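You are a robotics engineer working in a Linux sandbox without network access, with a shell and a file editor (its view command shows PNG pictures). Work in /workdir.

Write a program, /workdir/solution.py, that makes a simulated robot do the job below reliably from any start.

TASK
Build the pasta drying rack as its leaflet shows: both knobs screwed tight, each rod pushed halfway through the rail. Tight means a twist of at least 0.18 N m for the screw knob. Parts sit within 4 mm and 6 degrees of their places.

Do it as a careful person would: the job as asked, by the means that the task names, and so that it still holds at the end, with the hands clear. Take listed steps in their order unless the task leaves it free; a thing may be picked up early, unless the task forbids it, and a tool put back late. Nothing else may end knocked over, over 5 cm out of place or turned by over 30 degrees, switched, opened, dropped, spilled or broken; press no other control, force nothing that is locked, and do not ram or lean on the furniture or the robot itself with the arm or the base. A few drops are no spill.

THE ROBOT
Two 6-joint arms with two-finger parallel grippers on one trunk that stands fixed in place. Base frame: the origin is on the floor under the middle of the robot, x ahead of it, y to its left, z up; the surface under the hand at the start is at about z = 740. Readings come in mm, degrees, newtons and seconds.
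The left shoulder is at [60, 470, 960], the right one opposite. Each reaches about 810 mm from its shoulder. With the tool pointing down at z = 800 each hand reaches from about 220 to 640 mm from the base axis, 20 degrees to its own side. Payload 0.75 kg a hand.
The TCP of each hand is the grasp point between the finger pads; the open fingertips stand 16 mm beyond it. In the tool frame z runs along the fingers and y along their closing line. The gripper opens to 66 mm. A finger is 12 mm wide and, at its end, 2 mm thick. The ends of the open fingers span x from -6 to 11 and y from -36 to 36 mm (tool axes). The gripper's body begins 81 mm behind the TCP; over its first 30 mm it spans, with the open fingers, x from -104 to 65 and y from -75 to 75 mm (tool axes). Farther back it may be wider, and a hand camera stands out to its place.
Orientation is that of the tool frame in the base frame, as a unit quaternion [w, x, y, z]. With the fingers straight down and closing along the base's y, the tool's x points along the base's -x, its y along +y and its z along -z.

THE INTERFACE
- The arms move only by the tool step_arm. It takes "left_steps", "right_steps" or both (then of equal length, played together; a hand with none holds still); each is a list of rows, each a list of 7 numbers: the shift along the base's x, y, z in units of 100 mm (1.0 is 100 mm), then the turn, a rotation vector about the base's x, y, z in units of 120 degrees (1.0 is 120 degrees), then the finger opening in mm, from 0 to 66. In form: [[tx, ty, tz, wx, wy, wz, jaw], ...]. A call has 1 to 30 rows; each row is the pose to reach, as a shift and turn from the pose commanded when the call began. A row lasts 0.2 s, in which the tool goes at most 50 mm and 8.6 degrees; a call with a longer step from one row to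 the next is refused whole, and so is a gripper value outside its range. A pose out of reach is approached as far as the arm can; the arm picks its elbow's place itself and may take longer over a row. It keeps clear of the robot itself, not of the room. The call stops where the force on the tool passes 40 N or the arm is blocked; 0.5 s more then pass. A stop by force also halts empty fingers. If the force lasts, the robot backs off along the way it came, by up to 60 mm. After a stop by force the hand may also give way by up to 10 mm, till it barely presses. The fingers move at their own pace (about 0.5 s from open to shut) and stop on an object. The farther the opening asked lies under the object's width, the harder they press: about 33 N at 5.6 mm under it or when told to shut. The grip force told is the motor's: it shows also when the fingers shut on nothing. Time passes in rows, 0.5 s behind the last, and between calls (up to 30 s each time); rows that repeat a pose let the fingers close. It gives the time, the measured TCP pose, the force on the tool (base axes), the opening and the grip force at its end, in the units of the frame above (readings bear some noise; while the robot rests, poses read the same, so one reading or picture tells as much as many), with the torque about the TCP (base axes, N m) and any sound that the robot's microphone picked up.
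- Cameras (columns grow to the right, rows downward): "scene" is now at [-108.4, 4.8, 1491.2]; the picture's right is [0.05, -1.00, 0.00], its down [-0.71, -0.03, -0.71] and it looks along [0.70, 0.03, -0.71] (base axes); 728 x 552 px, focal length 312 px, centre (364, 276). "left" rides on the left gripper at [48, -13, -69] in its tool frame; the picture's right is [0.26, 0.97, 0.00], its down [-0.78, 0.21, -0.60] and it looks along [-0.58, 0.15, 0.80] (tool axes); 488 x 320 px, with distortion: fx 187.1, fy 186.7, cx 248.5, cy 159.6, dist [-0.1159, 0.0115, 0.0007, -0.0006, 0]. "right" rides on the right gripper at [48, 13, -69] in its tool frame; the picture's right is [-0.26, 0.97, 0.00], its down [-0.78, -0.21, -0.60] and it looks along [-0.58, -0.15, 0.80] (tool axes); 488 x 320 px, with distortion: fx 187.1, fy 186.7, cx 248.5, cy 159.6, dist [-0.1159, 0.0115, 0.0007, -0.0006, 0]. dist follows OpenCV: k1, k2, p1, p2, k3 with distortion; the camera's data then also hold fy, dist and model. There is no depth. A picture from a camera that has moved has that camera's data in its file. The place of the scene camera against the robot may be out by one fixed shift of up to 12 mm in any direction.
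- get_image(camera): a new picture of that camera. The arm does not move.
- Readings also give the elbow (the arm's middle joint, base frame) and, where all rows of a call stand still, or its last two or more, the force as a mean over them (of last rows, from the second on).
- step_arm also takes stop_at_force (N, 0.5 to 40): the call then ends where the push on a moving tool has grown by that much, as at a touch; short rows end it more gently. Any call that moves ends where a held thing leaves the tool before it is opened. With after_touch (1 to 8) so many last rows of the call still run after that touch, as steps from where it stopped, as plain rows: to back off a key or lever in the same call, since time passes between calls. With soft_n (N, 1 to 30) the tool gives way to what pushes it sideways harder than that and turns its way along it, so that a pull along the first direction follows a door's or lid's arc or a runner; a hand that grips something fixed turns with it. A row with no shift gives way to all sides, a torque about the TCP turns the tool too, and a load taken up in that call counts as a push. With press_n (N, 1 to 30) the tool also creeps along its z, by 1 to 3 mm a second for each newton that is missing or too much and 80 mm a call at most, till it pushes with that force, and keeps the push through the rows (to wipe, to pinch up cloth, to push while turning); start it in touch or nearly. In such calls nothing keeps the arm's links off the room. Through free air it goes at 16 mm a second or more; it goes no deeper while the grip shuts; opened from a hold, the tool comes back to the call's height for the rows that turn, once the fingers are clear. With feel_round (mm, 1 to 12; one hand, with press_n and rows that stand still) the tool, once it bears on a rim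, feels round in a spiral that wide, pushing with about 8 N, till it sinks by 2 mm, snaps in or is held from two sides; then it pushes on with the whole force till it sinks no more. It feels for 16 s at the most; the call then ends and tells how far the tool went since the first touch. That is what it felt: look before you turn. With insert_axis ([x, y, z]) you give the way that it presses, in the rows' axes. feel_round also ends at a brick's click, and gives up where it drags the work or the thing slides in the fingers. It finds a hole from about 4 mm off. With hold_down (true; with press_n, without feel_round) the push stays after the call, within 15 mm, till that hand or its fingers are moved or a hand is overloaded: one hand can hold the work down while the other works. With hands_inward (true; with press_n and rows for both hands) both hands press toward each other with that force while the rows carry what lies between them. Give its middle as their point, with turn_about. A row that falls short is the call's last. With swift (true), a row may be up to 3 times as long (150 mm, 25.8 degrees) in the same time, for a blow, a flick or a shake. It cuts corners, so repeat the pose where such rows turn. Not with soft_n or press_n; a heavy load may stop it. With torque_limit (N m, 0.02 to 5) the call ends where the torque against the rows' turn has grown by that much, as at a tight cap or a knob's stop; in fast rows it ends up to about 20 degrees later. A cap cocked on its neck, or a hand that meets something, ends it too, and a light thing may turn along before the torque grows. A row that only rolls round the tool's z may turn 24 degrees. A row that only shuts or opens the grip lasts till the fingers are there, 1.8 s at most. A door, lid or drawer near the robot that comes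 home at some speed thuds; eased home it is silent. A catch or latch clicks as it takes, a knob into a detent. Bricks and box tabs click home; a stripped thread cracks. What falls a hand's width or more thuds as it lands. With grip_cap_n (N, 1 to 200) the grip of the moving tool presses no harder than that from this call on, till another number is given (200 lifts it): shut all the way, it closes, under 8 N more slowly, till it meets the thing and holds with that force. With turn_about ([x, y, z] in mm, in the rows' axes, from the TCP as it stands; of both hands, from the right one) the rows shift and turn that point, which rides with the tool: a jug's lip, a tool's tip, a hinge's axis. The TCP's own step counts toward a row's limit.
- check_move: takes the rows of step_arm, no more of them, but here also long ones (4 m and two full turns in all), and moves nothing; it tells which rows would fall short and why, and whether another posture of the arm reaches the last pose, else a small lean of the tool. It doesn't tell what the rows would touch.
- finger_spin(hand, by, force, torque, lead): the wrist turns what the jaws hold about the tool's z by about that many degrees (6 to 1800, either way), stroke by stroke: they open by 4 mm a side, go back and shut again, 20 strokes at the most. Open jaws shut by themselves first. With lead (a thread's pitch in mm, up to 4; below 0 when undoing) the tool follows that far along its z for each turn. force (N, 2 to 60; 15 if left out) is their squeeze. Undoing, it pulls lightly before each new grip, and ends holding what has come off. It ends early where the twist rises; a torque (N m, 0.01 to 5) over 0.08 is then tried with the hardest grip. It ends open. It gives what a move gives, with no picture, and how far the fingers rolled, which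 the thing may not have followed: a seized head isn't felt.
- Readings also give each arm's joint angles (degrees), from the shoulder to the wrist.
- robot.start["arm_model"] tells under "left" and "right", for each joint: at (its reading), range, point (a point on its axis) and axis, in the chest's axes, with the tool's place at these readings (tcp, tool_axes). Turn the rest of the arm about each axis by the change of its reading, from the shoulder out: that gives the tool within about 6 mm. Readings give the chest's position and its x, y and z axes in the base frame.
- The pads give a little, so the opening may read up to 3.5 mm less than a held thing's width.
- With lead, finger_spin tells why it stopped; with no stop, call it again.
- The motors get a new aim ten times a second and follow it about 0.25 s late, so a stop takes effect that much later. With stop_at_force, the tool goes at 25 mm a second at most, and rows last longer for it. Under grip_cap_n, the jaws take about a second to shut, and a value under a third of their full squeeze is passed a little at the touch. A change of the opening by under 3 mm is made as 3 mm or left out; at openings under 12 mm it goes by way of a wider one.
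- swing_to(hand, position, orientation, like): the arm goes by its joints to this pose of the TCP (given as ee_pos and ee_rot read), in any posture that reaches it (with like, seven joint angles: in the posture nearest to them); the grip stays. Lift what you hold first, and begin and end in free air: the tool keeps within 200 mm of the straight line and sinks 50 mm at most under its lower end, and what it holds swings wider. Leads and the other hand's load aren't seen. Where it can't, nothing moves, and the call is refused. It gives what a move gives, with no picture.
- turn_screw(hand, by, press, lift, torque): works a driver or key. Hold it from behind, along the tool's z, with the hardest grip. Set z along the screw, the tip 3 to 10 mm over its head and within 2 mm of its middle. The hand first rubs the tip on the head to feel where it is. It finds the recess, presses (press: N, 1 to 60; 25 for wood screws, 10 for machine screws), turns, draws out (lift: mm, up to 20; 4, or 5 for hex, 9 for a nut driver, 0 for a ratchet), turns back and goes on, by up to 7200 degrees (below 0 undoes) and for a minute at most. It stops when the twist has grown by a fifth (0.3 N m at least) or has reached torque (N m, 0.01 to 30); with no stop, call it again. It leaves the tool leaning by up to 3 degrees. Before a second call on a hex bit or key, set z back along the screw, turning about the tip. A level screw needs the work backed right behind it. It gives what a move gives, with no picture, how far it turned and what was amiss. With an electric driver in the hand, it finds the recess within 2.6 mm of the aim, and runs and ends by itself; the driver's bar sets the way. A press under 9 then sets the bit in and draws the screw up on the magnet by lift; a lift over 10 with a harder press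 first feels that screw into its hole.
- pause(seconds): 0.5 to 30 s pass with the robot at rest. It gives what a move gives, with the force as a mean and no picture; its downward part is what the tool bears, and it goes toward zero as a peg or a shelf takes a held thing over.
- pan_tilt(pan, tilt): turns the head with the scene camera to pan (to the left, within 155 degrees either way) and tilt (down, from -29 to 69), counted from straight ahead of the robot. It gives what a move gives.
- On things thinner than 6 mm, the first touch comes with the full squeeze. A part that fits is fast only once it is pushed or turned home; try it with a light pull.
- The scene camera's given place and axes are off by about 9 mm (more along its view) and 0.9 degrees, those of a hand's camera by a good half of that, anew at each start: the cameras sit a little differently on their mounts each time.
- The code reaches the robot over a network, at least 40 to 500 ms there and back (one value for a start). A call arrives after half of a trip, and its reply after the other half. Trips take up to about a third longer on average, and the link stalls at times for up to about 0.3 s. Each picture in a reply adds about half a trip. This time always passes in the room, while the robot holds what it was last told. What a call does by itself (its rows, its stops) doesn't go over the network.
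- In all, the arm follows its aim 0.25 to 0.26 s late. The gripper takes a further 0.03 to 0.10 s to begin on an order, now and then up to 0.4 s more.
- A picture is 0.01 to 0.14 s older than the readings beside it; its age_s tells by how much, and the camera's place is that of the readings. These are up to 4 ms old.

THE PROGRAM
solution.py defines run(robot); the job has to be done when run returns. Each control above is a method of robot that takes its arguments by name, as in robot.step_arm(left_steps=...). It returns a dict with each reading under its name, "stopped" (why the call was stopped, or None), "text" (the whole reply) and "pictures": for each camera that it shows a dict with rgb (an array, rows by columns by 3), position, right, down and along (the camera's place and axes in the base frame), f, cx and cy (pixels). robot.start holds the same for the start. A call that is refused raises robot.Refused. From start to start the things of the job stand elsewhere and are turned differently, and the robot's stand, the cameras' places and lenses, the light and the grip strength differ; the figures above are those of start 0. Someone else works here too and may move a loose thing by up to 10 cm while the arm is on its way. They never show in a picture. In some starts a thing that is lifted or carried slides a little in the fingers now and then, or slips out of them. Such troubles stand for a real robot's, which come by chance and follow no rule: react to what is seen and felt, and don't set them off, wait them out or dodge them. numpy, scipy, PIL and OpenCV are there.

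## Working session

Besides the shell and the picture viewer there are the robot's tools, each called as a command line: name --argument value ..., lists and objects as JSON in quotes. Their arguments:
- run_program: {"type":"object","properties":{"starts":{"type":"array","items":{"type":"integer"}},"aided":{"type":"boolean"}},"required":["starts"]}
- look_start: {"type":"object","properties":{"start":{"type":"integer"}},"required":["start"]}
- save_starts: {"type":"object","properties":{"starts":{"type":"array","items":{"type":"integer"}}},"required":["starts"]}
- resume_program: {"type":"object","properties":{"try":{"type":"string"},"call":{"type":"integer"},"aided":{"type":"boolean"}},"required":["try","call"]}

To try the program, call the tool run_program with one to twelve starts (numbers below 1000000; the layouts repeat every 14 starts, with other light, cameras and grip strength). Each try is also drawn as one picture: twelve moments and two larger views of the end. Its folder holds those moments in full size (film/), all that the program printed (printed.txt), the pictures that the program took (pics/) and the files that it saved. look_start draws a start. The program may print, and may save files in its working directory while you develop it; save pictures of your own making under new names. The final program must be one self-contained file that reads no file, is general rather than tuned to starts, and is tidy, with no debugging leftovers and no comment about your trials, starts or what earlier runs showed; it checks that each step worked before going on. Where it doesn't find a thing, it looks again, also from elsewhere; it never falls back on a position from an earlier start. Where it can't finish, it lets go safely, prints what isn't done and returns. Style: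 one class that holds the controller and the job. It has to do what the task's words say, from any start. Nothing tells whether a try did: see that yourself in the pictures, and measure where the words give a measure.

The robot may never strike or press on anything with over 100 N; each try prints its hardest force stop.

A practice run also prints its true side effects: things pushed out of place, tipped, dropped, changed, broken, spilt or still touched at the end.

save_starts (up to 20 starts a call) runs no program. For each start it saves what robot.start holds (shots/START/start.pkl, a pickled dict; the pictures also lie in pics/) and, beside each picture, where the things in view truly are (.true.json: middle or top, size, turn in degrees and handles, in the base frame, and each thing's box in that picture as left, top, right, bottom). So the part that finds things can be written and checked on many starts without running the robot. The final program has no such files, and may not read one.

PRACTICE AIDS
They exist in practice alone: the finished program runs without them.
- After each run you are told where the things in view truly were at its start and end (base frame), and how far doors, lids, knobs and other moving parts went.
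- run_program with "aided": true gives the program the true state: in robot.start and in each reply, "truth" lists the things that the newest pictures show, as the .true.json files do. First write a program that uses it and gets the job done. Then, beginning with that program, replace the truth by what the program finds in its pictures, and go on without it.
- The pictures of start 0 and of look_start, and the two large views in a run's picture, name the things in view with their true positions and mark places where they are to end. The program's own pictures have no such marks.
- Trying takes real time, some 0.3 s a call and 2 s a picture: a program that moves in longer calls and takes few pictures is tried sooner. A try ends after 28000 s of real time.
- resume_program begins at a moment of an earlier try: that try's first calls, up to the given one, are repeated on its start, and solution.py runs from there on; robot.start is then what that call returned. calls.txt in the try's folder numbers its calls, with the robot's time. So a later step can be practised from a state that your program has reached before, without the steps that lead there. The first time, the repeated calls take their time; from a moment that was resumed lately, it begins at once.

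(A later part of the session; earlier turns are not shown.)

View /workdir/dev/m.png

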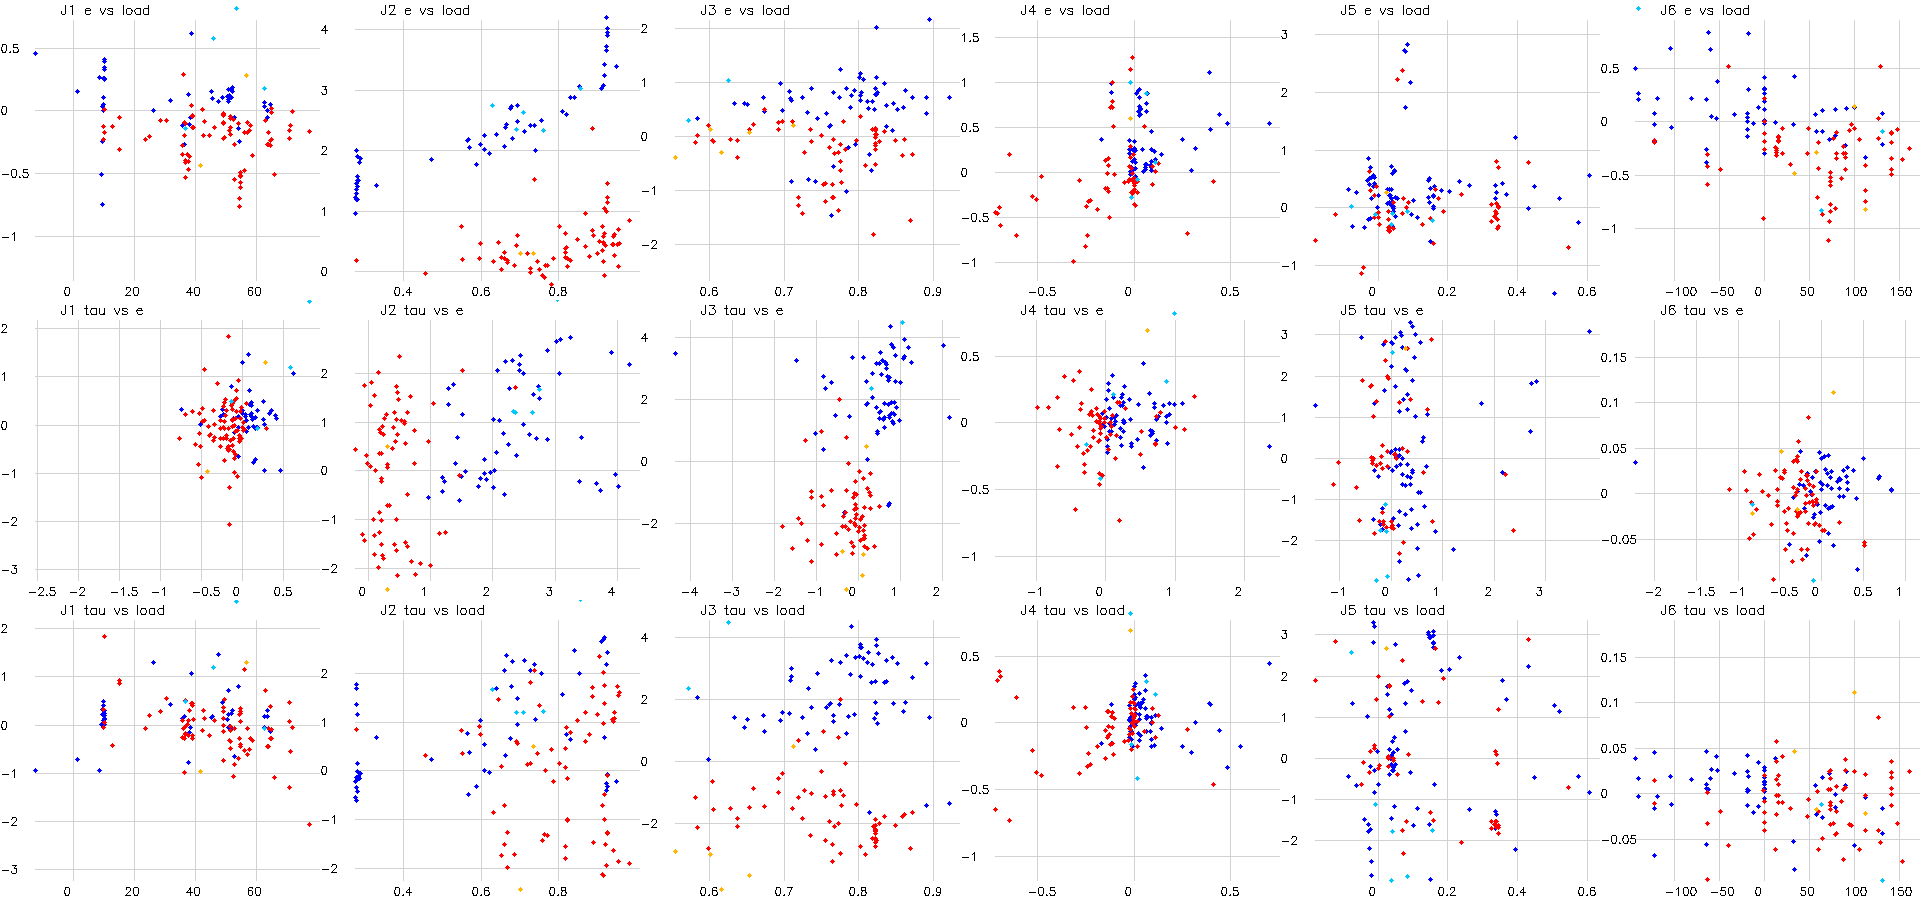

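```bash
cd /workdir; ls; ls src dev runs; wc -l src/*.py
```

```text
dev
pics
runs
shots
solution.py
src
start0
dev:
all0.png
all1.png
build.py
cal.pkl
cal2.pkl
carve.pkl
e1.py
fingers.pkl
fr.py
g0.png
g11.png
g7.png
harness.py
kin.py
lg.sh
lib0.py
lib1.py
m.png
m2.png
m3.png
mont.py
o1
o2
off.py
proto.py
rep.py
rep_8_11.pkl
rep_8_7.pkl
rep_9_0.pkl
rep_9_13.pkl
rep_9_3.pkl
rep_9_5.pkl
state0.pkl
state11.pkl
state7.pkl
t1.py
t10.py
t11.py
t12.py
t13.py
t14.py
t15.py
t16.py
t17.py
t18.py
t19.py
t2.py
t20.py
t21.py
t3.py
t4.py
t5.py
t6.py
t7.py
t8.py
t9.py
tab.py
tab2.py
v.py
vr.py

runs:
002_start1
003_start0
004_start0
005_start0
005_start11
005_start7
006_start0
006_start11
006_start2
006_start7
007_start0
007_start3
008_start0
008_start11
008_start3
008_start7
009_start0
009_start13
009_start3
009_start5

src:
a_geom.py
b_see.py
c_move.py
d_job.py
e_base.py
f_hand.py
z_run.py
  372 src/a_geom.py
  329 src/b_see.py
  197 src/c_move.py
   85 src/d_job.py
   63 src/e_base.py
  162 src/f_hand.py
    8 src/z_run.py
 1216 total
```

```bash
cd /workdir; cat src/a_geom.py
```

```text
"""Builds the pasta drying rack: posts, rail, knobs, then rods.

Lengths are in mm and angles in degrees. A pose is a 4x4 matrix, a twist a shift and a
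rotation vector. One Kalman filter holds the arms' and cameras' errors and the pose of every
part; it is fed by fitting the parts' outlines to the edges in the pictures.
"""
from types import SimpleNamespace

import cv2
import numpy as np
from scipy.spatial.transform import Rotation

DEG = np.pi / 180
X, Y, Z = AXES = np.eye(3)
TABLE = 740.0
HANDS = ("left", "right")
SIDE = {"left": 1, "right": -1}
OTHER = {"left": "right", "right": "left"}
OPEN, PAD = 66.0, 9 * Z
PLATFORM = (np.array([[1, 0, 0, -110], [0, 1, 0, 0], [0, 0, 1, TABLE], [0, 0, 0, 1]]), np.array([290, 700, 95]))


class Setback(Exception):
    """A step did not work out and has to be tried afresh."""


# ---------------------------------------------------------------- poses

def unit(v):
    return v / np.maximum(np.linalg.norm(v, axis=-1, keepdims=True), 1e-9)


def pose(shift=(0, 0, 0), turn=(0, 0, 0)):
    """Pose(s) from a shift and a rotation vector."""
    shift, turn = np.broadcast_arrays(np.asarray(shift, float), np.asarray(turn, float))
    T = np.zeros(shift.shape[:-1] + (4, 4))
    R = Rotation.from_rotvec(turn.reshape(-1, 3) * DEG).as_matrix()
    T[..., :3, :3] = R.reshape(shift.shape + (3,))
    T[..., :3, 3] = shift
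    T[..., 3, 3] = 1
    return T


def about(axis, angle):
    """Turn(s) about one axis."""
    return pose(turn=np.multiply.outer(angle, axis))


def turns(axis, n):
    return about(axis, np.arange(n) * 360 / n)


def twist(T):
    return np.r_[T[:3, 3], Rotation.from_matrix(T[:3, :3]).as_rotvec() / DEG]


def nudge(d):
    return pose(d[..., :3], d[..., 3:])


def inv(T):
    return np.linalg.inv(T)


def carry(T, points):
    """Points (n, 3) moved by pose(s) T."""
    return points @ np.swapaxes(T[..., :3, :3], -1, -2) + T[..., None, :3, 3]


def adjoint(T):
    """Maps a twist in the frame T to the same twist in the outer frame."""
    R = T[:3, :3]
    return np.block([[R, np.cross(T[:3, 3], R.T).T * DEG], [np.zeros((3, 3)), R]])


def gap(A, B):
    """Distance and angle between two poses."""
    d = twist(inv(A) @ B)
    return np.linalg.norm(d[:3]), np.linalg.norm(d[3:])


# ---------------------------------------------------------------- the arm

SHOULDER = {h: np.array([60.0, 470.0 * SIDE[h], 960.0]) for h in HANDS}
UPPER_ARM, FOREARM, WRIST = np.array([59.55, 0, 300]), 300.0, 199.7
JOINT_RANGE = np.array([[-170, 170], [-95, 67], [18, 165], [-170, 170], [10, 113], [-170, 170]])
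HOME = np.array([10.0, -20, 90, 0, 90, 0])
JOINT_AXIS = (2, 1, 1, 0, 1, 0)

# Standard deviations: joint offsets and their give under gravity, what these leave unexplained,
# the noise of a camera's pose, and the error of an outline.
JOINT_ERRORS = [1.2, 1.2, 1.2, 3, 3, 3, 0.01, 0.6, 0.5, 0.4, 0.4, 0.01]
SAG = np.array([0, 1.6, 0.6, 0.2, 0.2, 0])
FRICTION = np.array([0.17, 0.3, 0.15, 0.15, 0.2, 0.3])
LOAD_FRICTION = np.array([0, 0.9, 0.35, 0.1, 0.1, 0])
STIFFNESS = np.array([2.0, 3.0, 3.0, 0.5, 1.0, 0.5])
WOBBLE = [0.4, 0.4, 0.4, 0.1, 0.1, 0.1]
SHOT = [0.15, 0.15, 0.15, 0.06, 0.06, 0.06]
MODEL_ERROR = [0.15, 0.15, 0.15, 0.06, 0.06, 0.06]


def joint_signs(hand):
    s = -SIDE[hand]
    return np.array([s, 1, 1, s, 1, s])


def links(hand, q):
    """Frames behind each of the six joints, and the tool's, for joint angles q (..., 6)."""
    angles = (q - [0, 0, 90, 0, 0, 0]) * joint_signs(hand)
    offsets = (SHOULDER[hand], 0 * X, UPPER_ARM, 0 * X, FOREARM * X, 0 * X)
    frames, T = [], np.eye(4)
    for j, offset in enumerate(offsets):
        T = T @ pose(offset, np.multiply.outer(angles[..., j], AXES[JOINT_AXIS[j]]))
        frames.append(T)
    return np.stack(frames + [T @ pose(WRIST * X, 90 * Y)], -3)


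def tool_pose(hand, q):
    return links(hand, q)[..., 6, :, :]


def joint_twists(hand, F):
    """The twist that a degree of each joint makes, for the frames F."""
    return np.transpose([adjoint(F[j])[:, 3 + JOINT_AXIS[j]] for j in range(6)]) * joint_signs(hand)


def joint_angles(hand, T):
    """Joint angles for tool pose(s) T, elbow up and wrist bent down; NaN out of reach."""
    w = T[..., :3, 3] - WRIST * T[..., :3, 2] - SHOULDER[hand]
    d, a = np.linalg.norm(w, axis=-1), np.linalg.norm(UPPER_ARM)
    crank = np.arctan2(UPPER_ARM[0], UPPER_ARM[2])
    with np.errstate(invalid="ignore"):
        lift = np.arcsin(w[..., 2] / d) + np.arccos((a * a + d * d - FOREARM**2) / (2 * a * d))
        bend = np.arccos((a * a + FOREARM**2 - d * d) / (2 * a * FOREARM))
    arm = np.stack([np.arctan2(w[..., 1], w[..., 0]), np.pi / 2 - lift - crank,
                    np.pi - bend + crank], -1) / DEG
    known = np.nan_to_num(arm)
    M = inv(about(Z, known[..., 0]) @ about(Y, known[..., 1] + known[..., 2] - 90))
    M = M @ T @ about(Y, -90)
    wrist = np.stack([np.arctan2(M[..., 1, 0], -M[..., 2, 0]),
                      np.arccos(np.clip(M[..., 0, 0], -1, 1)),
                      np.arctan2(M[..., 0, 1], M[..., 0, 2])], -1) / DEG
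    return np.concatenate([arm, wrist], -1) * joint_signs(hand)


def loads(hand, q):
    """Gravity's torque on each joint, in parts of its largest."""
    F = links(hand, q)
    masses = [(1, UPPER_ARM * 0.7, 0.8), (2, 150 * X, 0.7), (6, -110 * Z, 1.0)]
    torque = np.zeros(np.shape(q))
    for link, centre, kg in masses:
        at = carry(F[..., link, :, :], centre[None])[..., 0, :]
        for j in range(min(link, 5) + 1):
            lever = np.cross(at - F[..., j, :3, 3], -Z)
            torque[..., j] += kg * (lever * F[..., j, :3, JOINT_AXIS[j]]).sum(-1)
    return torque * joint_signs(hand) / [1, 1100, 500, 90, 90, 90]


def chain(a, b, ra, rb, n):
    """A row of balls (x, y, z, radius)."""
    return np.linspace([*a, ra], [*b, rb], n)


def hand_balls(hand, opening):
    """Balls that cover the gripper, in the tool frame."""
    finger = np.vstack([chain((2.5 + 2.5 * s, 1.5, 13), (2.5 + 20 * s, 15, -52), 4.5, 14, 11) for s in (-1, 1)]
                       + [chain((-20, 16, -68), (20, 16, -68), 14, 14, 3)])
    finger[:, 1] += opening / 2
    body = [(-80, 0, -103, 28), (-48, 0, -112, 26), (-5, 50, -100, 30), (-5, -50, -100, 30),
            (0, 0, -110, 36), (0, 0, -150, 38), (0, 0, -195, 40), (48, -13 * SIDE[hand], -92, 20)]
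    return np.vstack([finger, finger * [1, -1, 1, 1], body])


# ---------------------------------------------------------------- the parts

WOOD, SLATE, BROWN, STEEL, HOLE, BARE = range(6)
SOCKET_X, SOCKET_FLOOR, COLLAR_TOP = 130.0, 16.0, 40.0
POST_HEIGHT, STUD_TOP = 150.0, 185.0
RAIL_HEIGHT, HOLE_PITCH = 24.0, 30.0
KNOB_HEIGHT, ROD_HALF = 28.0, 110.0
BENCH, BENCH_SKEW, TRAIL = 360 + 25j, -10.0, 140.0


def outline(centre, tangent, face1, face2, radius, material, flat=False):
    """Rows that describe points on a rounded edge between two faces, or on a flat marking."""
    columns = np.broadcast_arrays(centre, tangent, face1, face2, np.array([radius, material, flat]))
    return np.hstack(columns).astype(float)


def box_outline(centre, half, radius, material):
    rows = []
    for a in range(3):
        length = half[a] - radius - 1.5
        along = np.linspace(-length, length, int(np.clip(length / 1.5, 7, 40)))[:, None] * AXES[a]
        for s, t in ((1, 1), (1, -1), (-1, 1), (-1, -1)):
            n1, n2 = s * AXES[a - 1], t * AXES[a - 2]
            corner = centre + (n1 + n2) * (np.array(half) - radius)
            rows.append(outline(corner + along, AXES[a], n1, n2, radius, material))
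    return np.vstack(rows)


def circle(axis, n):
    """Radial and tangent directions round an axis."""
    radial = turns(axis, n)[:, :3, :3] @ np.roll(axis, 1)
    return radial, np.cross(axis, radial)


def cylinder_outline(axis, low, high, radius, rounding, material, n):
    along = np.linspace(low + rounding + 1, high - rounding - 1, int(np.clip((high - low) / 3, 3, 40)))
    rows = [outline(along[:, None] * axis, axis, 0 * X, 0 * X, radius, material)]
    radial, tangent = circle(axis, n)
    for end, s in ((low, -1), (high, 1)):
        rim = (end - s * rounding) * axis + (radius - rounding) * radial
        rows.append(outline(rim, tangent, s * axis, radial, rounding, material))
    return np.vstack(rows)


def hole_outline(centre, normal, radius, n):
    radial, tangent = circle(normal, n)
    return outline(centre + radius * radial, tangent, normal, -radial, 0, HOLE, True)


def collar_outline(x):
    along = np.linspace(-13, 13, 9)[:, None]
    return np.vstack([outline([x, 0, 39.3] + 17.2 * n + along * np.cross(Z, n), np.cross(Z, n),
                              Z, n, 0, STEEL, True) for n in (X, Y, -X, -Y)])


def lattice(xs, ys, zs):
    return np.stack(np.meshgrid(xs, ys, zs), -1).reshape(-1, 3).astype(float)


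def hold(width, opening, frames, point, tilts):
    """Tool poses that pinch at a point of each frame, closing along its y, tilted from its -z."""
    tools = pose(point) @ about(Y, 180.0 - np.array(tilts)) @ pose(-PAD)
    return SimpleNamespace(width=width, opening=opening, grips=(frames[:, None] @ tools).reshape(-1, 4, 4))


# For each kind of part: how many there are, boxes that hold it, balls that cover it, points inside
# it, the ways it can lie on the table (the first is the usual one), the ways to hold it, and its
# outline.
SHAPES = {
    "base": SimpleNamespace(
        count=1, material=SLATE, inset=3,
        boxes=[((0, 0, 8), (155, 55, 8))] + [((s * SOCKET_X, 0, 28), (17, 17, 11)) for s in (-1, 1)],
        balls=np.zeros((0, 4)),
        inside=lattice(np.linspace(-149, 149, 9), (-49, -32, 32, 49), [9]),
        lies=[pose()],
        holds=[hold(35, 56, turns(Z, 4), 33 * Z, range(0, 51, 10))],
        outline=np.vstack([box_outline(9.3 * Z, (155, 55, 9.3), 5.5, SLATE),
                           collar_outline(SOCKET_X), collar_outline(-SOCKET_X)])),
    "rail": SimpleNamespace(
        count=1, material=WOOD, inset=1,
        boxes=[((0, 0, 0), (148, 13, 12))],
        balls=chain(-137 * X, 137 * X, 16, 16, 15),
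        inside=lattice(np.linspace(-143, 143, 9), (-7, 7), (-5, 7)),
        lies=[pose(12 * Z), pose(13 * Z, 90 * X)],
        holds=[hold(26, 46, turns(Z, 2), (-15, 0, 2), range(-30, 51, 10))],
        outline=np.vstack([box_outline(0 * Z, (148, 13, 12), 0.3, WOOD)]
                          + [hole_outline(s * SOCKET_X * X + 12 * n, n, 3.5, 8)
                             for s in (-1, 1) for n in (Z, -Z)])),
    "post": SimpleNamespace(
        count=2, material=WOOD, inset=1,
        boxes=[((0, 0, 75), (13, 13, 75)), ((0, 0, 167.5), (3, 3, 17.5))],
        balls=chain(14 * Z, 172 * Z, 17, 16, 9),
        inside=lattice((-7, 7), (-7, 7), np.linspace(6, 144, 8)),
        lies=[pose(), pose((-75, 0, 13), 90 * Y)],
        holds=[hold(26, 50, turns(Z, 4), 126 * Z, range(-30, 61, 10)),
               hold(6, 36, turns(Z, 36), 170 * Z, range(30, 76, 5))],
        outline=box_outline(75 * Z, (13, 13, 75), 1.2, WOOD)),
    "rod": SimpleNamespace(
        count=7, material=WOOD, inset=2.5,
        boxes=[((0, 0, 0), (ROD_HALF, 6, 6))],
        balls=chain(-104 * X, 104 * X, 7, 7, 17),
        inside=lattice(np.linspace(-107, 107, 15), (-1.5, 1.5), [1]),
        lies=[pose(18 * Z), pose(6 * Z), pose(22 * Z)],
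        holds=[hold(12, 22, turns(Z, 2), (-45, 0, -2), range(15, 36, 5))],
        outline=cylinder_outline(X, -ROD_HALF, ROD_HALF, 6, 1.5, WOOD, 16)),
    "knob": SimpleNamespace(
        count=2, material=BROWN, inset=4.5,
        boxes=[((0, 0, 22), (16, 16, 6)), ((0, 0, 8), (10, 10, 8))],
        balls=np.array([[0, 0, 16, 18.0]]),
        inside=np.vstack([12 * circle(Z, 12)[0] + 22 * Z, 5 * circle(Z, 6)[0] + 10 * Z, [25 * Z]]),
        lies=[pose(), pose(28 * Z, 180 * X), pose((-15, 0, 9.5), 70 * Y)],
        holds=[hold(32, 52, turns(Z, 24), 22 * Z, [0]), hold(32, 52, turns(Z, 24), 22 * Z, range(0, 46, 15))],
        outline=np.vstack([cylinder_outline(Z, 16, 28, 15.4, 2.5, BROWN, 36),
                           cylinder_outline(Z, 0, 17, 10, 1.3, BROWN, 24)])),
}


# ---------------------------------------------------------------- pictures

def project(lens, points):
    """Pixels of points in the camera's frame."""
    xy = points[..., :2] / np.maximum(points[..., 2:], 1.0)
    r2 = np.minimum((xy**2).sum(-1, keepdims=True), 9)
    k1, k2, p1, p2, k3 = lens.dist
    p = np.array([p2, p1])
    xy = xy * (1 + r2 * (k1 + r2 * (k2 + r2 * k3)) + 2 * (xy @ p)[..., None]) + r2 * p
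    return xy * lens.focal + lens.centre


def in_picture(lens, points, border=4):
    uv = project(lens, points)
    inside = ((uv > border) & (uv < lens.size - 1 - border)).all(-1)
    return inside & (points[..., 2] > 15) & (points[..., 2] > 0.4 * np.linalg.norm(points, axis=-1))


def looks_like(material, colour):
    """Whether white-balanced colours can belong to a material."""
    r, g, b = np.moveaxis(colour, -1, 0)
    light = (r + g + b) / 3
    yellow, red = (g - b) / (3 * light + 0.1), (r - g) / (3 * light + 0.1)
    if material == WOOD:
        return (yellow > 0.11 - 0.075 * light) & (red > 0.035) & (r > 0.15)
    if material == BROWN:
        return (red > 0.03) & (yellow < 0.12 - 0.09 * light) & (light < 0.75)
    if material == BARE:
        return (np.abs(red) < 0.025) & (np.abs(yellow) < 0.035) & (light > 0.6)
    return (np.abs(red + 0.01) < 0.06) & (np.abs(yellow) < 0.08) & (light < 0.5)


def sample(image, uv):
    return cv2.remap(image, uv.astype(np.float32), None, cv2.INTER_CUBIC, borderMode=cv2.BORDER_REPLICATE)


def edge_candidates(image, uv, normal, material, reach):
    """Up to four edges of the right kind along each outward normal, in pixels from uv."""
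    s = np.arange(-reach - 3, reach + 3.01, 0.5)
    line = uv[:, None] + s[:, None] * normal[:, None]
    profile = sum(sample(image, line + k * normal[:, None, ::-1] * [-1, 1]) for k in (-1, 0, 1)) / 3
    step, inner, outer = profile[:, 6:-2] - profile[:, 2:-6], profile[:, :-8], profile[:, 8:]
    rise, strength = step.mean(-1), np.linalg.norm(step, axis=-1)
    wood_in, wood_out = looks_like(WOOD, inner), looks_like(WOOD, outer)
    warm_in, warm_out = ((c[..., 0] - c[..., 2]) / (c.sum(-1) + 0.1) for c in (inner, outer))
    fits = np.choose(material[:, None], [
        (wood_in | (warm_in > 0.06) & (warm_out < 0.035)) & ~wood_out,
        looks_like(SLATE, inner) & ~wood_out & (rise > 0.12),
        ((warm_in > 0.03) | (inner.mean(-1) < 0.15)) & (rise > 0.05 + 0.15 * inner.mean(-1)),
        ~wood_in & looks_like(SLATE, outer) & (rise < -0.08),
        wood_in & (rise < -0.25 * inner.mean(-1))])
    a, b, c = strength[:, :-2], strength[:, 1:-1], strength[:, 2:]
    peak = (b > a) & (b >= c) & (b > 0.1) & fits[:, 1:-1]
    found = np.where(peak, s[5:-5] + 0.25 * (a - c) / np.minimum(a - 2 * b + c, -1e-6), 1e3)
    nearest = np.argsort(np.abs(found), axis=1)[:, :4]
    return np.take_along_axis(found, nearest, 1), np.take_along_axis(np.sign(rise[:, 1:-1]), nearest, 1)


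def rays(lens):
    """Directions, in the camera's frame, of every second pixel."""
    uv = lattice(*(np.arange(0, n, 2) + 0.5 for n in lens.size), [0])[:, :2]
    xy = (uv - lens.centre) / lens.focal
    for _ in range(25):
        xy += (uv - project(lens, np.c_[xy, np.ones(len(xy))] * 10)) / lens.focal
    return unit(np.c_[xy, np.ones(len(xy))])


def hidden(points, eye, boxes, balls):
    """Which lines of sight from points (..., 3) to the eye meet a box or a ball."""
    ray = eye - points
    length = np.linalg.norm(ray, axis=-1, keepdims=True)
    ray = ray / length
    along = ray @ balls[:, :3].T - (ray * points).sum(-1, keepdims=True)
    away = (balls[:, :3]**2).sum(-1) - 2 * points @ balls[:, :3].T + (points**2).sum(-1, keepdims=True)
    along_ray = np.clip(along, 0, length - 12)
    blocked = (away - along_ray * (2 * along - along_ray) < balls[:, 3]**2).any(-1)
    for T, half in boxes:
        start, d = (points - T[:3, 3]) @ T[:3, :3], ray @ T[:3, :3] + 1e-9
        enter = ((-np.sign(d) * half - start) / d).max(-1)
        leave = ((np.sign(d) * half - start) / d).min(-1)
        blocked |= (leave > np.maximum(enter, 0.5)) & (enter < length[..., 0])
    return blocked
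```

```bash
cd /workdir; cat src/b_see.py
```

```text
class PastaRack:
    """The controller and the job."""

    def __init__(self, robot):
        self.robot = robot
        self.rng = np.random.default_rng(0)
        self.nodes, self.P = {}, np.zeros((0, 0))
        self.lens, self.white, self.fixtures = {}, {}, {"platform": PLATFORM}
        self.aim, self.jaw = {}, {hand: OPEN for hand in HANDS}
        self.heading = {hand: np.ones(6, int) for hand in HANDS}
        self.trim = {hand: np.zeros((2, 6)) for hand in HANDS}
        self.done = {}
        self.q, self.opening, self.errors = {}, {}, {}
        for hand in HANDS:
            self.add(hand + " stand", None, pose(SHOULDER[hand]), [5, 5, 5, 0.3, 0.3, 0.01])
            self.add(hand, hand + " stand", pose(), WOBBLE)
            self.errors[hand] = self.add(hand + " joints", None, None, JOINT_ERRORS)
            self.errors[hand].value = np.zeros(12)
        self.read(robot.start)

    # ------------------------------------------------------------ the filter

    def add(self, name, parent, T, sigma, kind=None):
        """Enters a frame into the filter, or enters it anew, with fresh uncertainty."""
        if name in self.nodes:
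            slot = self.nodes[name].slot
        else:
            slot = slice(len(self.P), len(self.P) + len(sigma))
            self.P = np.pad(self.P, (0, len(sigma)))
        self.P[slot], self.P[:, slot] = 0, 0
        self.P[slot, slot] = np.diag(np.square(sigma)) if np.ndim(sigma) == 1 else sigma
        self.nodes[name] = SimpleNamespace(parent=parent, T=T, slot=slot, kind=kind)
        return self.nodes[name]

    def mount(self, camera, picture):
        R = np.transpose([picture["right"], picture["down"], picture["along"]])
        T = pose(picture["position"], Rotation.from_matrix(R).as_rotvec() / DEG)
        self.lens[camera] = SimpleNamespace(
            focal=np.array([picture["f"], picture.get("fy", picture["f"])]),
            centre=np.array([picture["cx"], picture["cy"]]) - 0.5,
            dist=picture.get("dist", np.zeros(5)), size=np.array(picture["rgb"].shape[1::-1]),
            noise=1 if camera in HANDS else 3)
        if camera in HANDS:
            self.add(camera + " camera", camera, inv(tool_pose(camera, self.q[camera])) @ T,
                     [4, 4, 9, 0.5, 0.5, 0.5])
        else:
            self.add(camera + " camera", None, T, [8, 8, 16, 0.8, 0.8, 0.8])

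    def read(self, reply):
        """Takes in a reply's readings; the tool's pose refines the coarser joint angles."""
        self.reply = reply
        for hand in HANDS:
            q = np.delete(np.array(reply[hand + "_joint angles"], float), 2)
            w, *xyz = reply[hand + "_ee_rot"]
            told = pose(reply[hand + "_ee_pos"], Rotation.from_quat([*xyz, w]).as_rotvec() / DEG)
            F = links(hand, q)
            weight = np.array([10, 10, 10, 15, 15, 15])
            J = adjoint(inv(F[6])) @ joint_twists(hand, F) * weight[:, None]
            q += np.linalg.solve(J.T @ J + np.eye(6) / 0.035**2, J.T @ (twist(inv(F[6]) @ told) * weight))
            if hand in self.q and np.abs(q - self.q[hand]).max() > 0.02:
                node, keep = self.nodes[hand], np.exp(-np.linalg.norm(q - self.q[hand]) / 80)
                node.T = nudge(keep * twist(node.T))
                self.P[node.slot] *= keep
                self.P[:, node.slot] *= keep
                self.P[node.slot, node.slot] += (1 - keep**2) * np.diag(np.square(WOBBLE))
            self.q[hand], self.opening[hand] = q, reply[hand + "_gripper_width"]

    def true_angles(self, hand, q):
        offset, give = self.errors[hand].value.reshape(2, 6)
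        return q + offset + give * loads(hand, q)

    def true_links(self, hand, q):
        stand = self.nodes[hand + " stand"].T @ pose(-SHOULDER[hand])
        F = stand @ links(hand, self.true_angles(hand, q))
        F[..., 6, :, :] = F[..., 6, :, :] @ self.nodes[hand].T
        return F

    def where(self, name):
        if name is None:
            return np.eye(4)
        if name in HANDS:
            return self.true_links(name, self.q[name])[6]
        return self.where(self.nodes[name].parent) @ self.nodes[name].T

    def sensitivity(self, name):
        """How a frame moves, as a twist in the base frame, with each entry of the state."""
        if name is None:
            return np.zeros((6, len(self.P)))
        node = self.nodes[name]
        G = self.sensitivity(node.parent)
        G[:, node.slot] += adjoint(self.where(name))
        if name in HANDS:
            J = joint_twists(name, self.true_links(name, self.q[name]))
            G[:, self.errors[name].slot] = np.hstack([J, J * loads(name, self.q[name])])
        return G

    def relative(self, name, viewer):
        """A frame's pose in another one, and how that pose moves with the state."""
        T = self.where(name)
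        G = adjoint(inv(T)) @ (self.sensitivity(name) - self.sensitivity(viewer))
        return inv(self.where(viewer)) @ T, G

    def doubt(self, name, viewer):
        G = self.relative(name, viewer)[1]
        return G @ self.P @ G.T

    def fuse(self, name, viewer, measured, information, gradient):
        """Iterated Kalman update with a measurement of one frame's pose in another."""
        total = np.zeros(len(self.P))
        for _ in range(3):
            T, G = self.relative(name, viewer)
            gain = self.P @ G.T @ inv(np.eye(6) + information @ G @ self.P @ G.T)
            step = gain @ (gradient + information @ (G @ total - twist(inv(measured) @ T))) - total
            total += step
            for node in self.nodes.values():
                if node.T is None:
                    node.value += step[node.slot]
                else:
                    node.T = node.T @ nudge(step[node.slot])
        self.P -= gain @ information @ G @ self.P
        self.P = (self.P + self.P.T) / 2

    # ------------------------------------------------------------ seeing

    def parts(self, kind=None):
        return [n for n, node in self.nodes.items() if node.kind and kind in (None, node.kind)]

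    def boxes(self, names, grow=0.0):
        return [(T @ pose(centre), np.add(half, grow)) for n in names for T in [self.where(n)]
                for centre, half in SHAPES[self.nodes[n].kind].boxes]

    def balls(self, hand, q=None, opening=None, load=None):
        """Balls that cover an arm at joint angles q, and those of its load (in the tool frame)."""
        F = self.true_links(hand, self.q[hand] if q is None else q)
        tool = hand_balls(hand, self.opening[hand] if opening is None else opening)
        groups = [(1, np.vstack([chain(0 * X, 300 * Z, 50, 35, 6), [*UPPER_ARM, 50]])), (2, chain(0 * X, 250 * X, 50, 42, 6)),
                  (6, tool if load is None else np.vstack([tool, load]))]
        centres = np.concatenate([carry(F[..., k, :, :], b[:, :3]) for k, b in groups], -2)
        radii = np.concatenate([b[:, 3] for _, b in groups])
        return np.concatenate([centres, np.broadcast_to(radii[:, None], centres[..., :1].shape)], -1)

    def photo(self, camera):
        """A picture, white-balanced on the bare table."""
        picture = self.robot.get_image(camera=camera)["pictures"][camera]
        if camera not in self.lens:
            self.mount(camera, picture)
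        self.add("shot", camera + " camera", pose(), SHOT)
        view = SimpleNamespace(lens=self.lens[camera], T=self.where("shot"),
                               balls=np.vstack([self.balls(h) for h in HANDS]))
        table = lattice(np.arange(240, 760, 15), np.arange(-400, 500, 15), [TABLE])
        table = carry(inv(view.T), table[~hidden(table, view.T[:3, 3], self.boxes(self.parts(), 10), view.balls)])
        u, v = project(view.lens, table[in_picture(view.lens, table)]).astype(int).T
        if len(u) > 60 or camera not in self.white:
            colours = picture["rgb"][v, u].astype(np.float32)
            self.white[camera] = np.median(colours[colours.sum(1) >= np.median(colours.sum(1))], 0)
        view.image = picture["rgb"] / self.white[camera]
        return view

    def contour(self, view, kind, T, boxes):
        """The visible outline of a part at pose T: points in its frame, pixels, outward normals."""
        shape, seen_from = SHAPES[kind], inv(view.T) @ T
        rows = np.vstack([shape.outline, shape.outline[shape.outline[:, 14] == 0]])
        centre, tangent, face1, face2 = rows[:, :12].reshape(-1, 4, 3).transpose(1, 0, 2)
        sight = unit(inv(seen_from)[:3, 3] - centre)
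        out = unit(np.cross(tangent, sight))
        out[len(shape.outline):] *= -1
        flat = rows[:, 14] == 1
        out[flat] = face2[flat]
        keep = np.minimum((out * face1).sum(1), (out * face2).sum(1)) >= 0
        keep &= np.maximum(np.abs((sight * face1).sum(1)), np.abs((sight * face2).sum(1))) > 0.1 * face1.any(1) - 1e-9
        keep[flat] = (sight * face1).sum(1)[flat] > 0.25
        points = centre + rows[:, 12:13] * out
        keep &= in_picture(view.lens, carry(seen_from, points))
        own = [(T @ pose(c), np.subtract(half, shape.inset)) for c, half in shape.boxes]
        keep[keep] = ~hidden(carry(T, points[keep]), view.T[:3, 3], boxes + own, view.balls)
        points, tangent, out = points[keep], tangent[keep], out[keep]
        uv, ahead, beside = (project(view.lens, carry(seen_from, points + d))
                             for d in (0, 0.1 * tangent, 0.1 * out))
        normal = unit((ahead - uv)[:, ::-1] * [1, -1])
        normal *= np.sign((normal * (beside - uv)).sum(1))[:, None]
        weight = np.minimum(1, 10 * np.linalg.norm(ahead - uv, axis=1))
        return points, uv, normal, rows[keep, 13].astype(int), weight

    def fit(self, view, kind, start, doubt, boxes, x=np.zeros(6), limit=30):
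        """Fits a part's outline to a picture, given a pose with this covariance and a first guess."""
        prior, reach, spread = inv(doubt + 1e-6 * np.eye(6)), None, 0
        for _ in range(6):
            T = start @ nudge(x)
            points, uv, normal, material, weight = self.contour(view, kind, T, boxes)
            if len(points) < 8:
                return SimpleNamespace(T=start, shown=0, matched=0, share=0, wrong=0, score=0, spread=spread)
            moved = project(view.lens, carry(inv(view.T) @ T @ nudge(0.01 * np.eye(6)), points))
            J = ((moved - uv) * normal).sum(-1).T / 0.01
            first = reach is None
            if first:
                spread = np.sqrt(((J @ doubt) * J).sum(1).max())
                reach = np.clip(3 * spread, 3, limit)
            found, polarity = edge_candidates(view.image, uv, normal, material, int(reach))
            d = np.zeros(8)
            if first:
                guesses = self.rng.multivariate_normal(np.zeros(6), doubt, int(50 * reach), method="eigh")
                guesses *= min(1, reach / spread / 2.5)
                guesses[0] = 0
                miss = np.abs((guesses @ J.T)[..., None] - found).min(-1)
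                score = np.exp(-miss**2 / (0.03 * reach**2 + 1)) @ weight
                d[:6] = guesses[(score - 0.1 * ((guesses @ prior) * guesses).sum(1)).argmax()]
            for k in range(7):
                pick = np.abs(found - (J @ d[:6])[:, None]).argmin(1)[:, None]
                K = np.c_[J, np.ones(len(J)), np.take_along_axis(polarity, pick, 1)]
                offset = np.take_along_axis(found, pick, 1)[:, 0]
                miss = offset - K @ d
                w = np.clip(1 - (miss / max(1.3, 0.45 * reach * 0.8**k))**2, 0, 1)**2 * weight / 0.4**2
                A, b = K.T @ (w[:, None] * K) + np.diag([0] * 6 + [16, 10]), K.T @ (w * offset)
                d = np.linalg.solve(A + np.pad(prior, (0, 2)), b - np.r_[prior @ x, 0, 0])
            x = x + d[:6]
            if reach <= 3 and not first:
                break
            reach = max(3, reach / 2.5)
        good = np.abs(offset - K @ d) < 1
        across = (J @ d[:6])[:, None, None] + np.array([[-2.0], [2.0]])
        inner, outer = sample(view.image, uv[:, None] + across * normal[:, None]).transpose(1, 0, 2)
        wrong = (~good & (material == SHAPES[kind].material) & ~looks_like(SHAPES[kind].material, inner)
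                 & (np.linalg.norm(inner - outer, axis=1) < 0.3 * outer.mean(1)) & (inner.mean(1) > 0.3))
        # The edges' brightness bias is eliminated, and neighbouring points count as alike in their errors.
        bias = A[:6, 6:] @ inv(A[6:, 6:])
        A, b = A[:6, :6] - bias @ A[6:, :6], b[:6] - bias @ b[6:]
        temper = inv((1 + good.sum() / 50) * view.lens.noise**2 * np.eye(6) + A @ np.diag(np.square(MODEL_ERROR)))
        return SimpleNamespace(T=start @ nudge(x), about=T, information=temper @ A, gradient=temper @ b,
                               shown=len(good), matched=good.sum(), share=good.mean(), wrong=wrong.mean(),
                               score=good.sum() - wrong.sum() - 0.5 * x @ prior @ x, spread=spread,
                               surprise=np.sqrt(x @ prior @ x), uv=uv, good=good, miss=offset - K @ d, bad=wrong, points=points)

    def track(self, view, names):
        """Updates the filter with these parts' outlines in the newest picture."""
        results = {}
        for name in names:
            doubt = self.doubt(name, "shot")
            given = (view, self.nodes[name].kind, self.where(name), doubt,
                     self.boxes([n for n in self.parts() if n != name], 1.5))
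            fit = self.fit(*given)
            for guess in self.rng.multivariate_normal(np.zeros(6), doubt, int(min(2 * fit.spread, 30)), method="eigh"):
                if fit.share < 0.8 or fit.wrong > 0.04:
                    fit = max(fit, self.fit(*given, guess, 12), key=lambda f: f.score)
            fit.seen = (fit.matched >= 10 + fit.spread and fit.share > min(0.35 + 0.05 * fit.spread, 0.65)
                        and fit.wrong < 0.12 and fit.surprise < 7)
            if fit.seen:
                self.fuse(name, "shot", inv(view.T) @ fit.about, fit.information, fit.gradient)
                view.T = self.where("shot")
            results[name] = fit
        return results

    def look(self, camera, names=None):
        view = self.photo(camera)
        view.fits = self.track(view, self.parts() if names is None else names)
        return view

    def evidence(self, view, material, known):
        """For each pixel, how much it speaks for a part of this material that isn't known yet."""
        eye = view.T[:3, 3]
        far = eye + 2000 * rays(view.lens) @ view.T[:3, :3].T

        def covered(boxes, balls):
            mask = np.concatenate([hidden(chunk, eye, boxes, balls) for chunk in np.array_split(far, 20)])
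            mask = mask.reshape(view.lens.size[::-1] // 2).astype(np.uint8)
            return cv2.resize(mask, tuple(view.lens.size), interpolation=cv2.INTER_NEAREST) > 0

        alike = [n for n in known if SHAPES[self.nodes[n].kind].material != SLATE]
        dark = [] if material == WOOD else [box for n, box in self.fixtures.items() if n.startswith(("platform", "rest"))]
        value = np.where(looks_like(BARE, view.image), -1.5, -0.3)
        value[covered(self.boxes(known, 2), view.balls[:0])] = 0
        value[looks_like(material, view.image)] = 1
        value[covered(self.boxes(alike, 3) + dark, view.balls)] = 0
        return cv2.GaussianBlur(value, (0, 0), 0.7)

    def search(self, kind, views, count, lies):
        """Poses of up to so many parts of a kind that these pictures show and the filter lacks."""
        shape, known = SHAPES[kind], self.parts()
        maps = [self.evidence(view, shape.material, known) for view in views]

        def support(points):
            total = 0
            for view, value in zip(views, maps):
                local = carry(inv(view.T), points.reshape(-1, 3))
                uv = np.clip(project(view.lens, local).round().astype(int), 0, view.lens.size - 1)
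                total = total + value[uv[:, 1], uv[:, 0]] * in_picture(view.lens, local, 0)
            return total.reshape(points.shape[:-1])

        guesses = []
        for lie in lies:
            spots = lattice(np.arange(190, 820, 3), np.arange(-600, 700, 3), [TABLE])
            spots = spots[np.argsort(-support(spots + carry(lie, shape.inside).mean(0)))[:2500]]
            x = np.c_[np.repeat(spots, 12, 0), self.rng.uniform(-180, 180, 12 * len(spots))]
            for spread in (3, 2, 1, 1):
                T = pose(x[:, :3], x[:, 3:] * Z) @ lie
                score = support(carry(T, shape.inside)).mean(1)
                cell = np.round(np.c_[x[:, :2] / 12, x[:, 3] % 180 / 20])
                order = np.argsort(-score)
                best = order[np.sort(np.unique(cell[order], axis=0, return_index=True)[1])[:300]]
                x = np.vstack([x[best], np.repeat(x[best], 20, 0)
                               + spread * self.rng.normal(size=(20 * len(best), 4)) * [1, 1, 0, 1.5]])
            guesses += [(score[k], T[k]) for k in best if score[k] > 0.3]

        def clash(A, B, within):
            a, b = carry(A, shape.inside), carry(B, shape.inside)
            return (np.linalg.norm(a[:, None] - b, axis=-1).min(1) < within).mean() > 0.4

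        tried, fitted = [], []
        for _, T in sorted(guesses, key=lambda g: -g[0]):
            if len(tried) < 5 + 3 * count and not any(clash(T, other, 8) for other in tried):
                tried.append(T)
                for view in views + views:
                    fit = self.fit(view, kind, T, self.resting(T, 2.5), self.boxes(known, 1.5))
                    T = fit.T if fit.share > 0.45 else T
                fits = [self.fit(view, kind, T, self.resting(T, 2.5), self.boxes(known, 1.5)) for view in views]
                if max(f.share * (f.matched >= 20) for f in fits) > 0.6:
                    fitted.append((sum(1.5 * f.matched - 0.5 * f.shown for f in fits), T))
        found = []
        for score, T in sorted(fitted, key=lambda g: -g[0]):
            if score > 0 and len(found) < count and not any(clash(T, other, 14) for other in found):
                found.append(T)
        return found

    @staticmethod
    def resting(T, sigma, level=0.05):
        """Covariance, in its own frame, of a part that lies on the table at about this pose."""
        turn = np.kron(np.eye(2), T[:3, :3].T)
        return turn @ np.diag(np.square([sigma, sigma, level, level, level, sigma])) @ turn.T
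```

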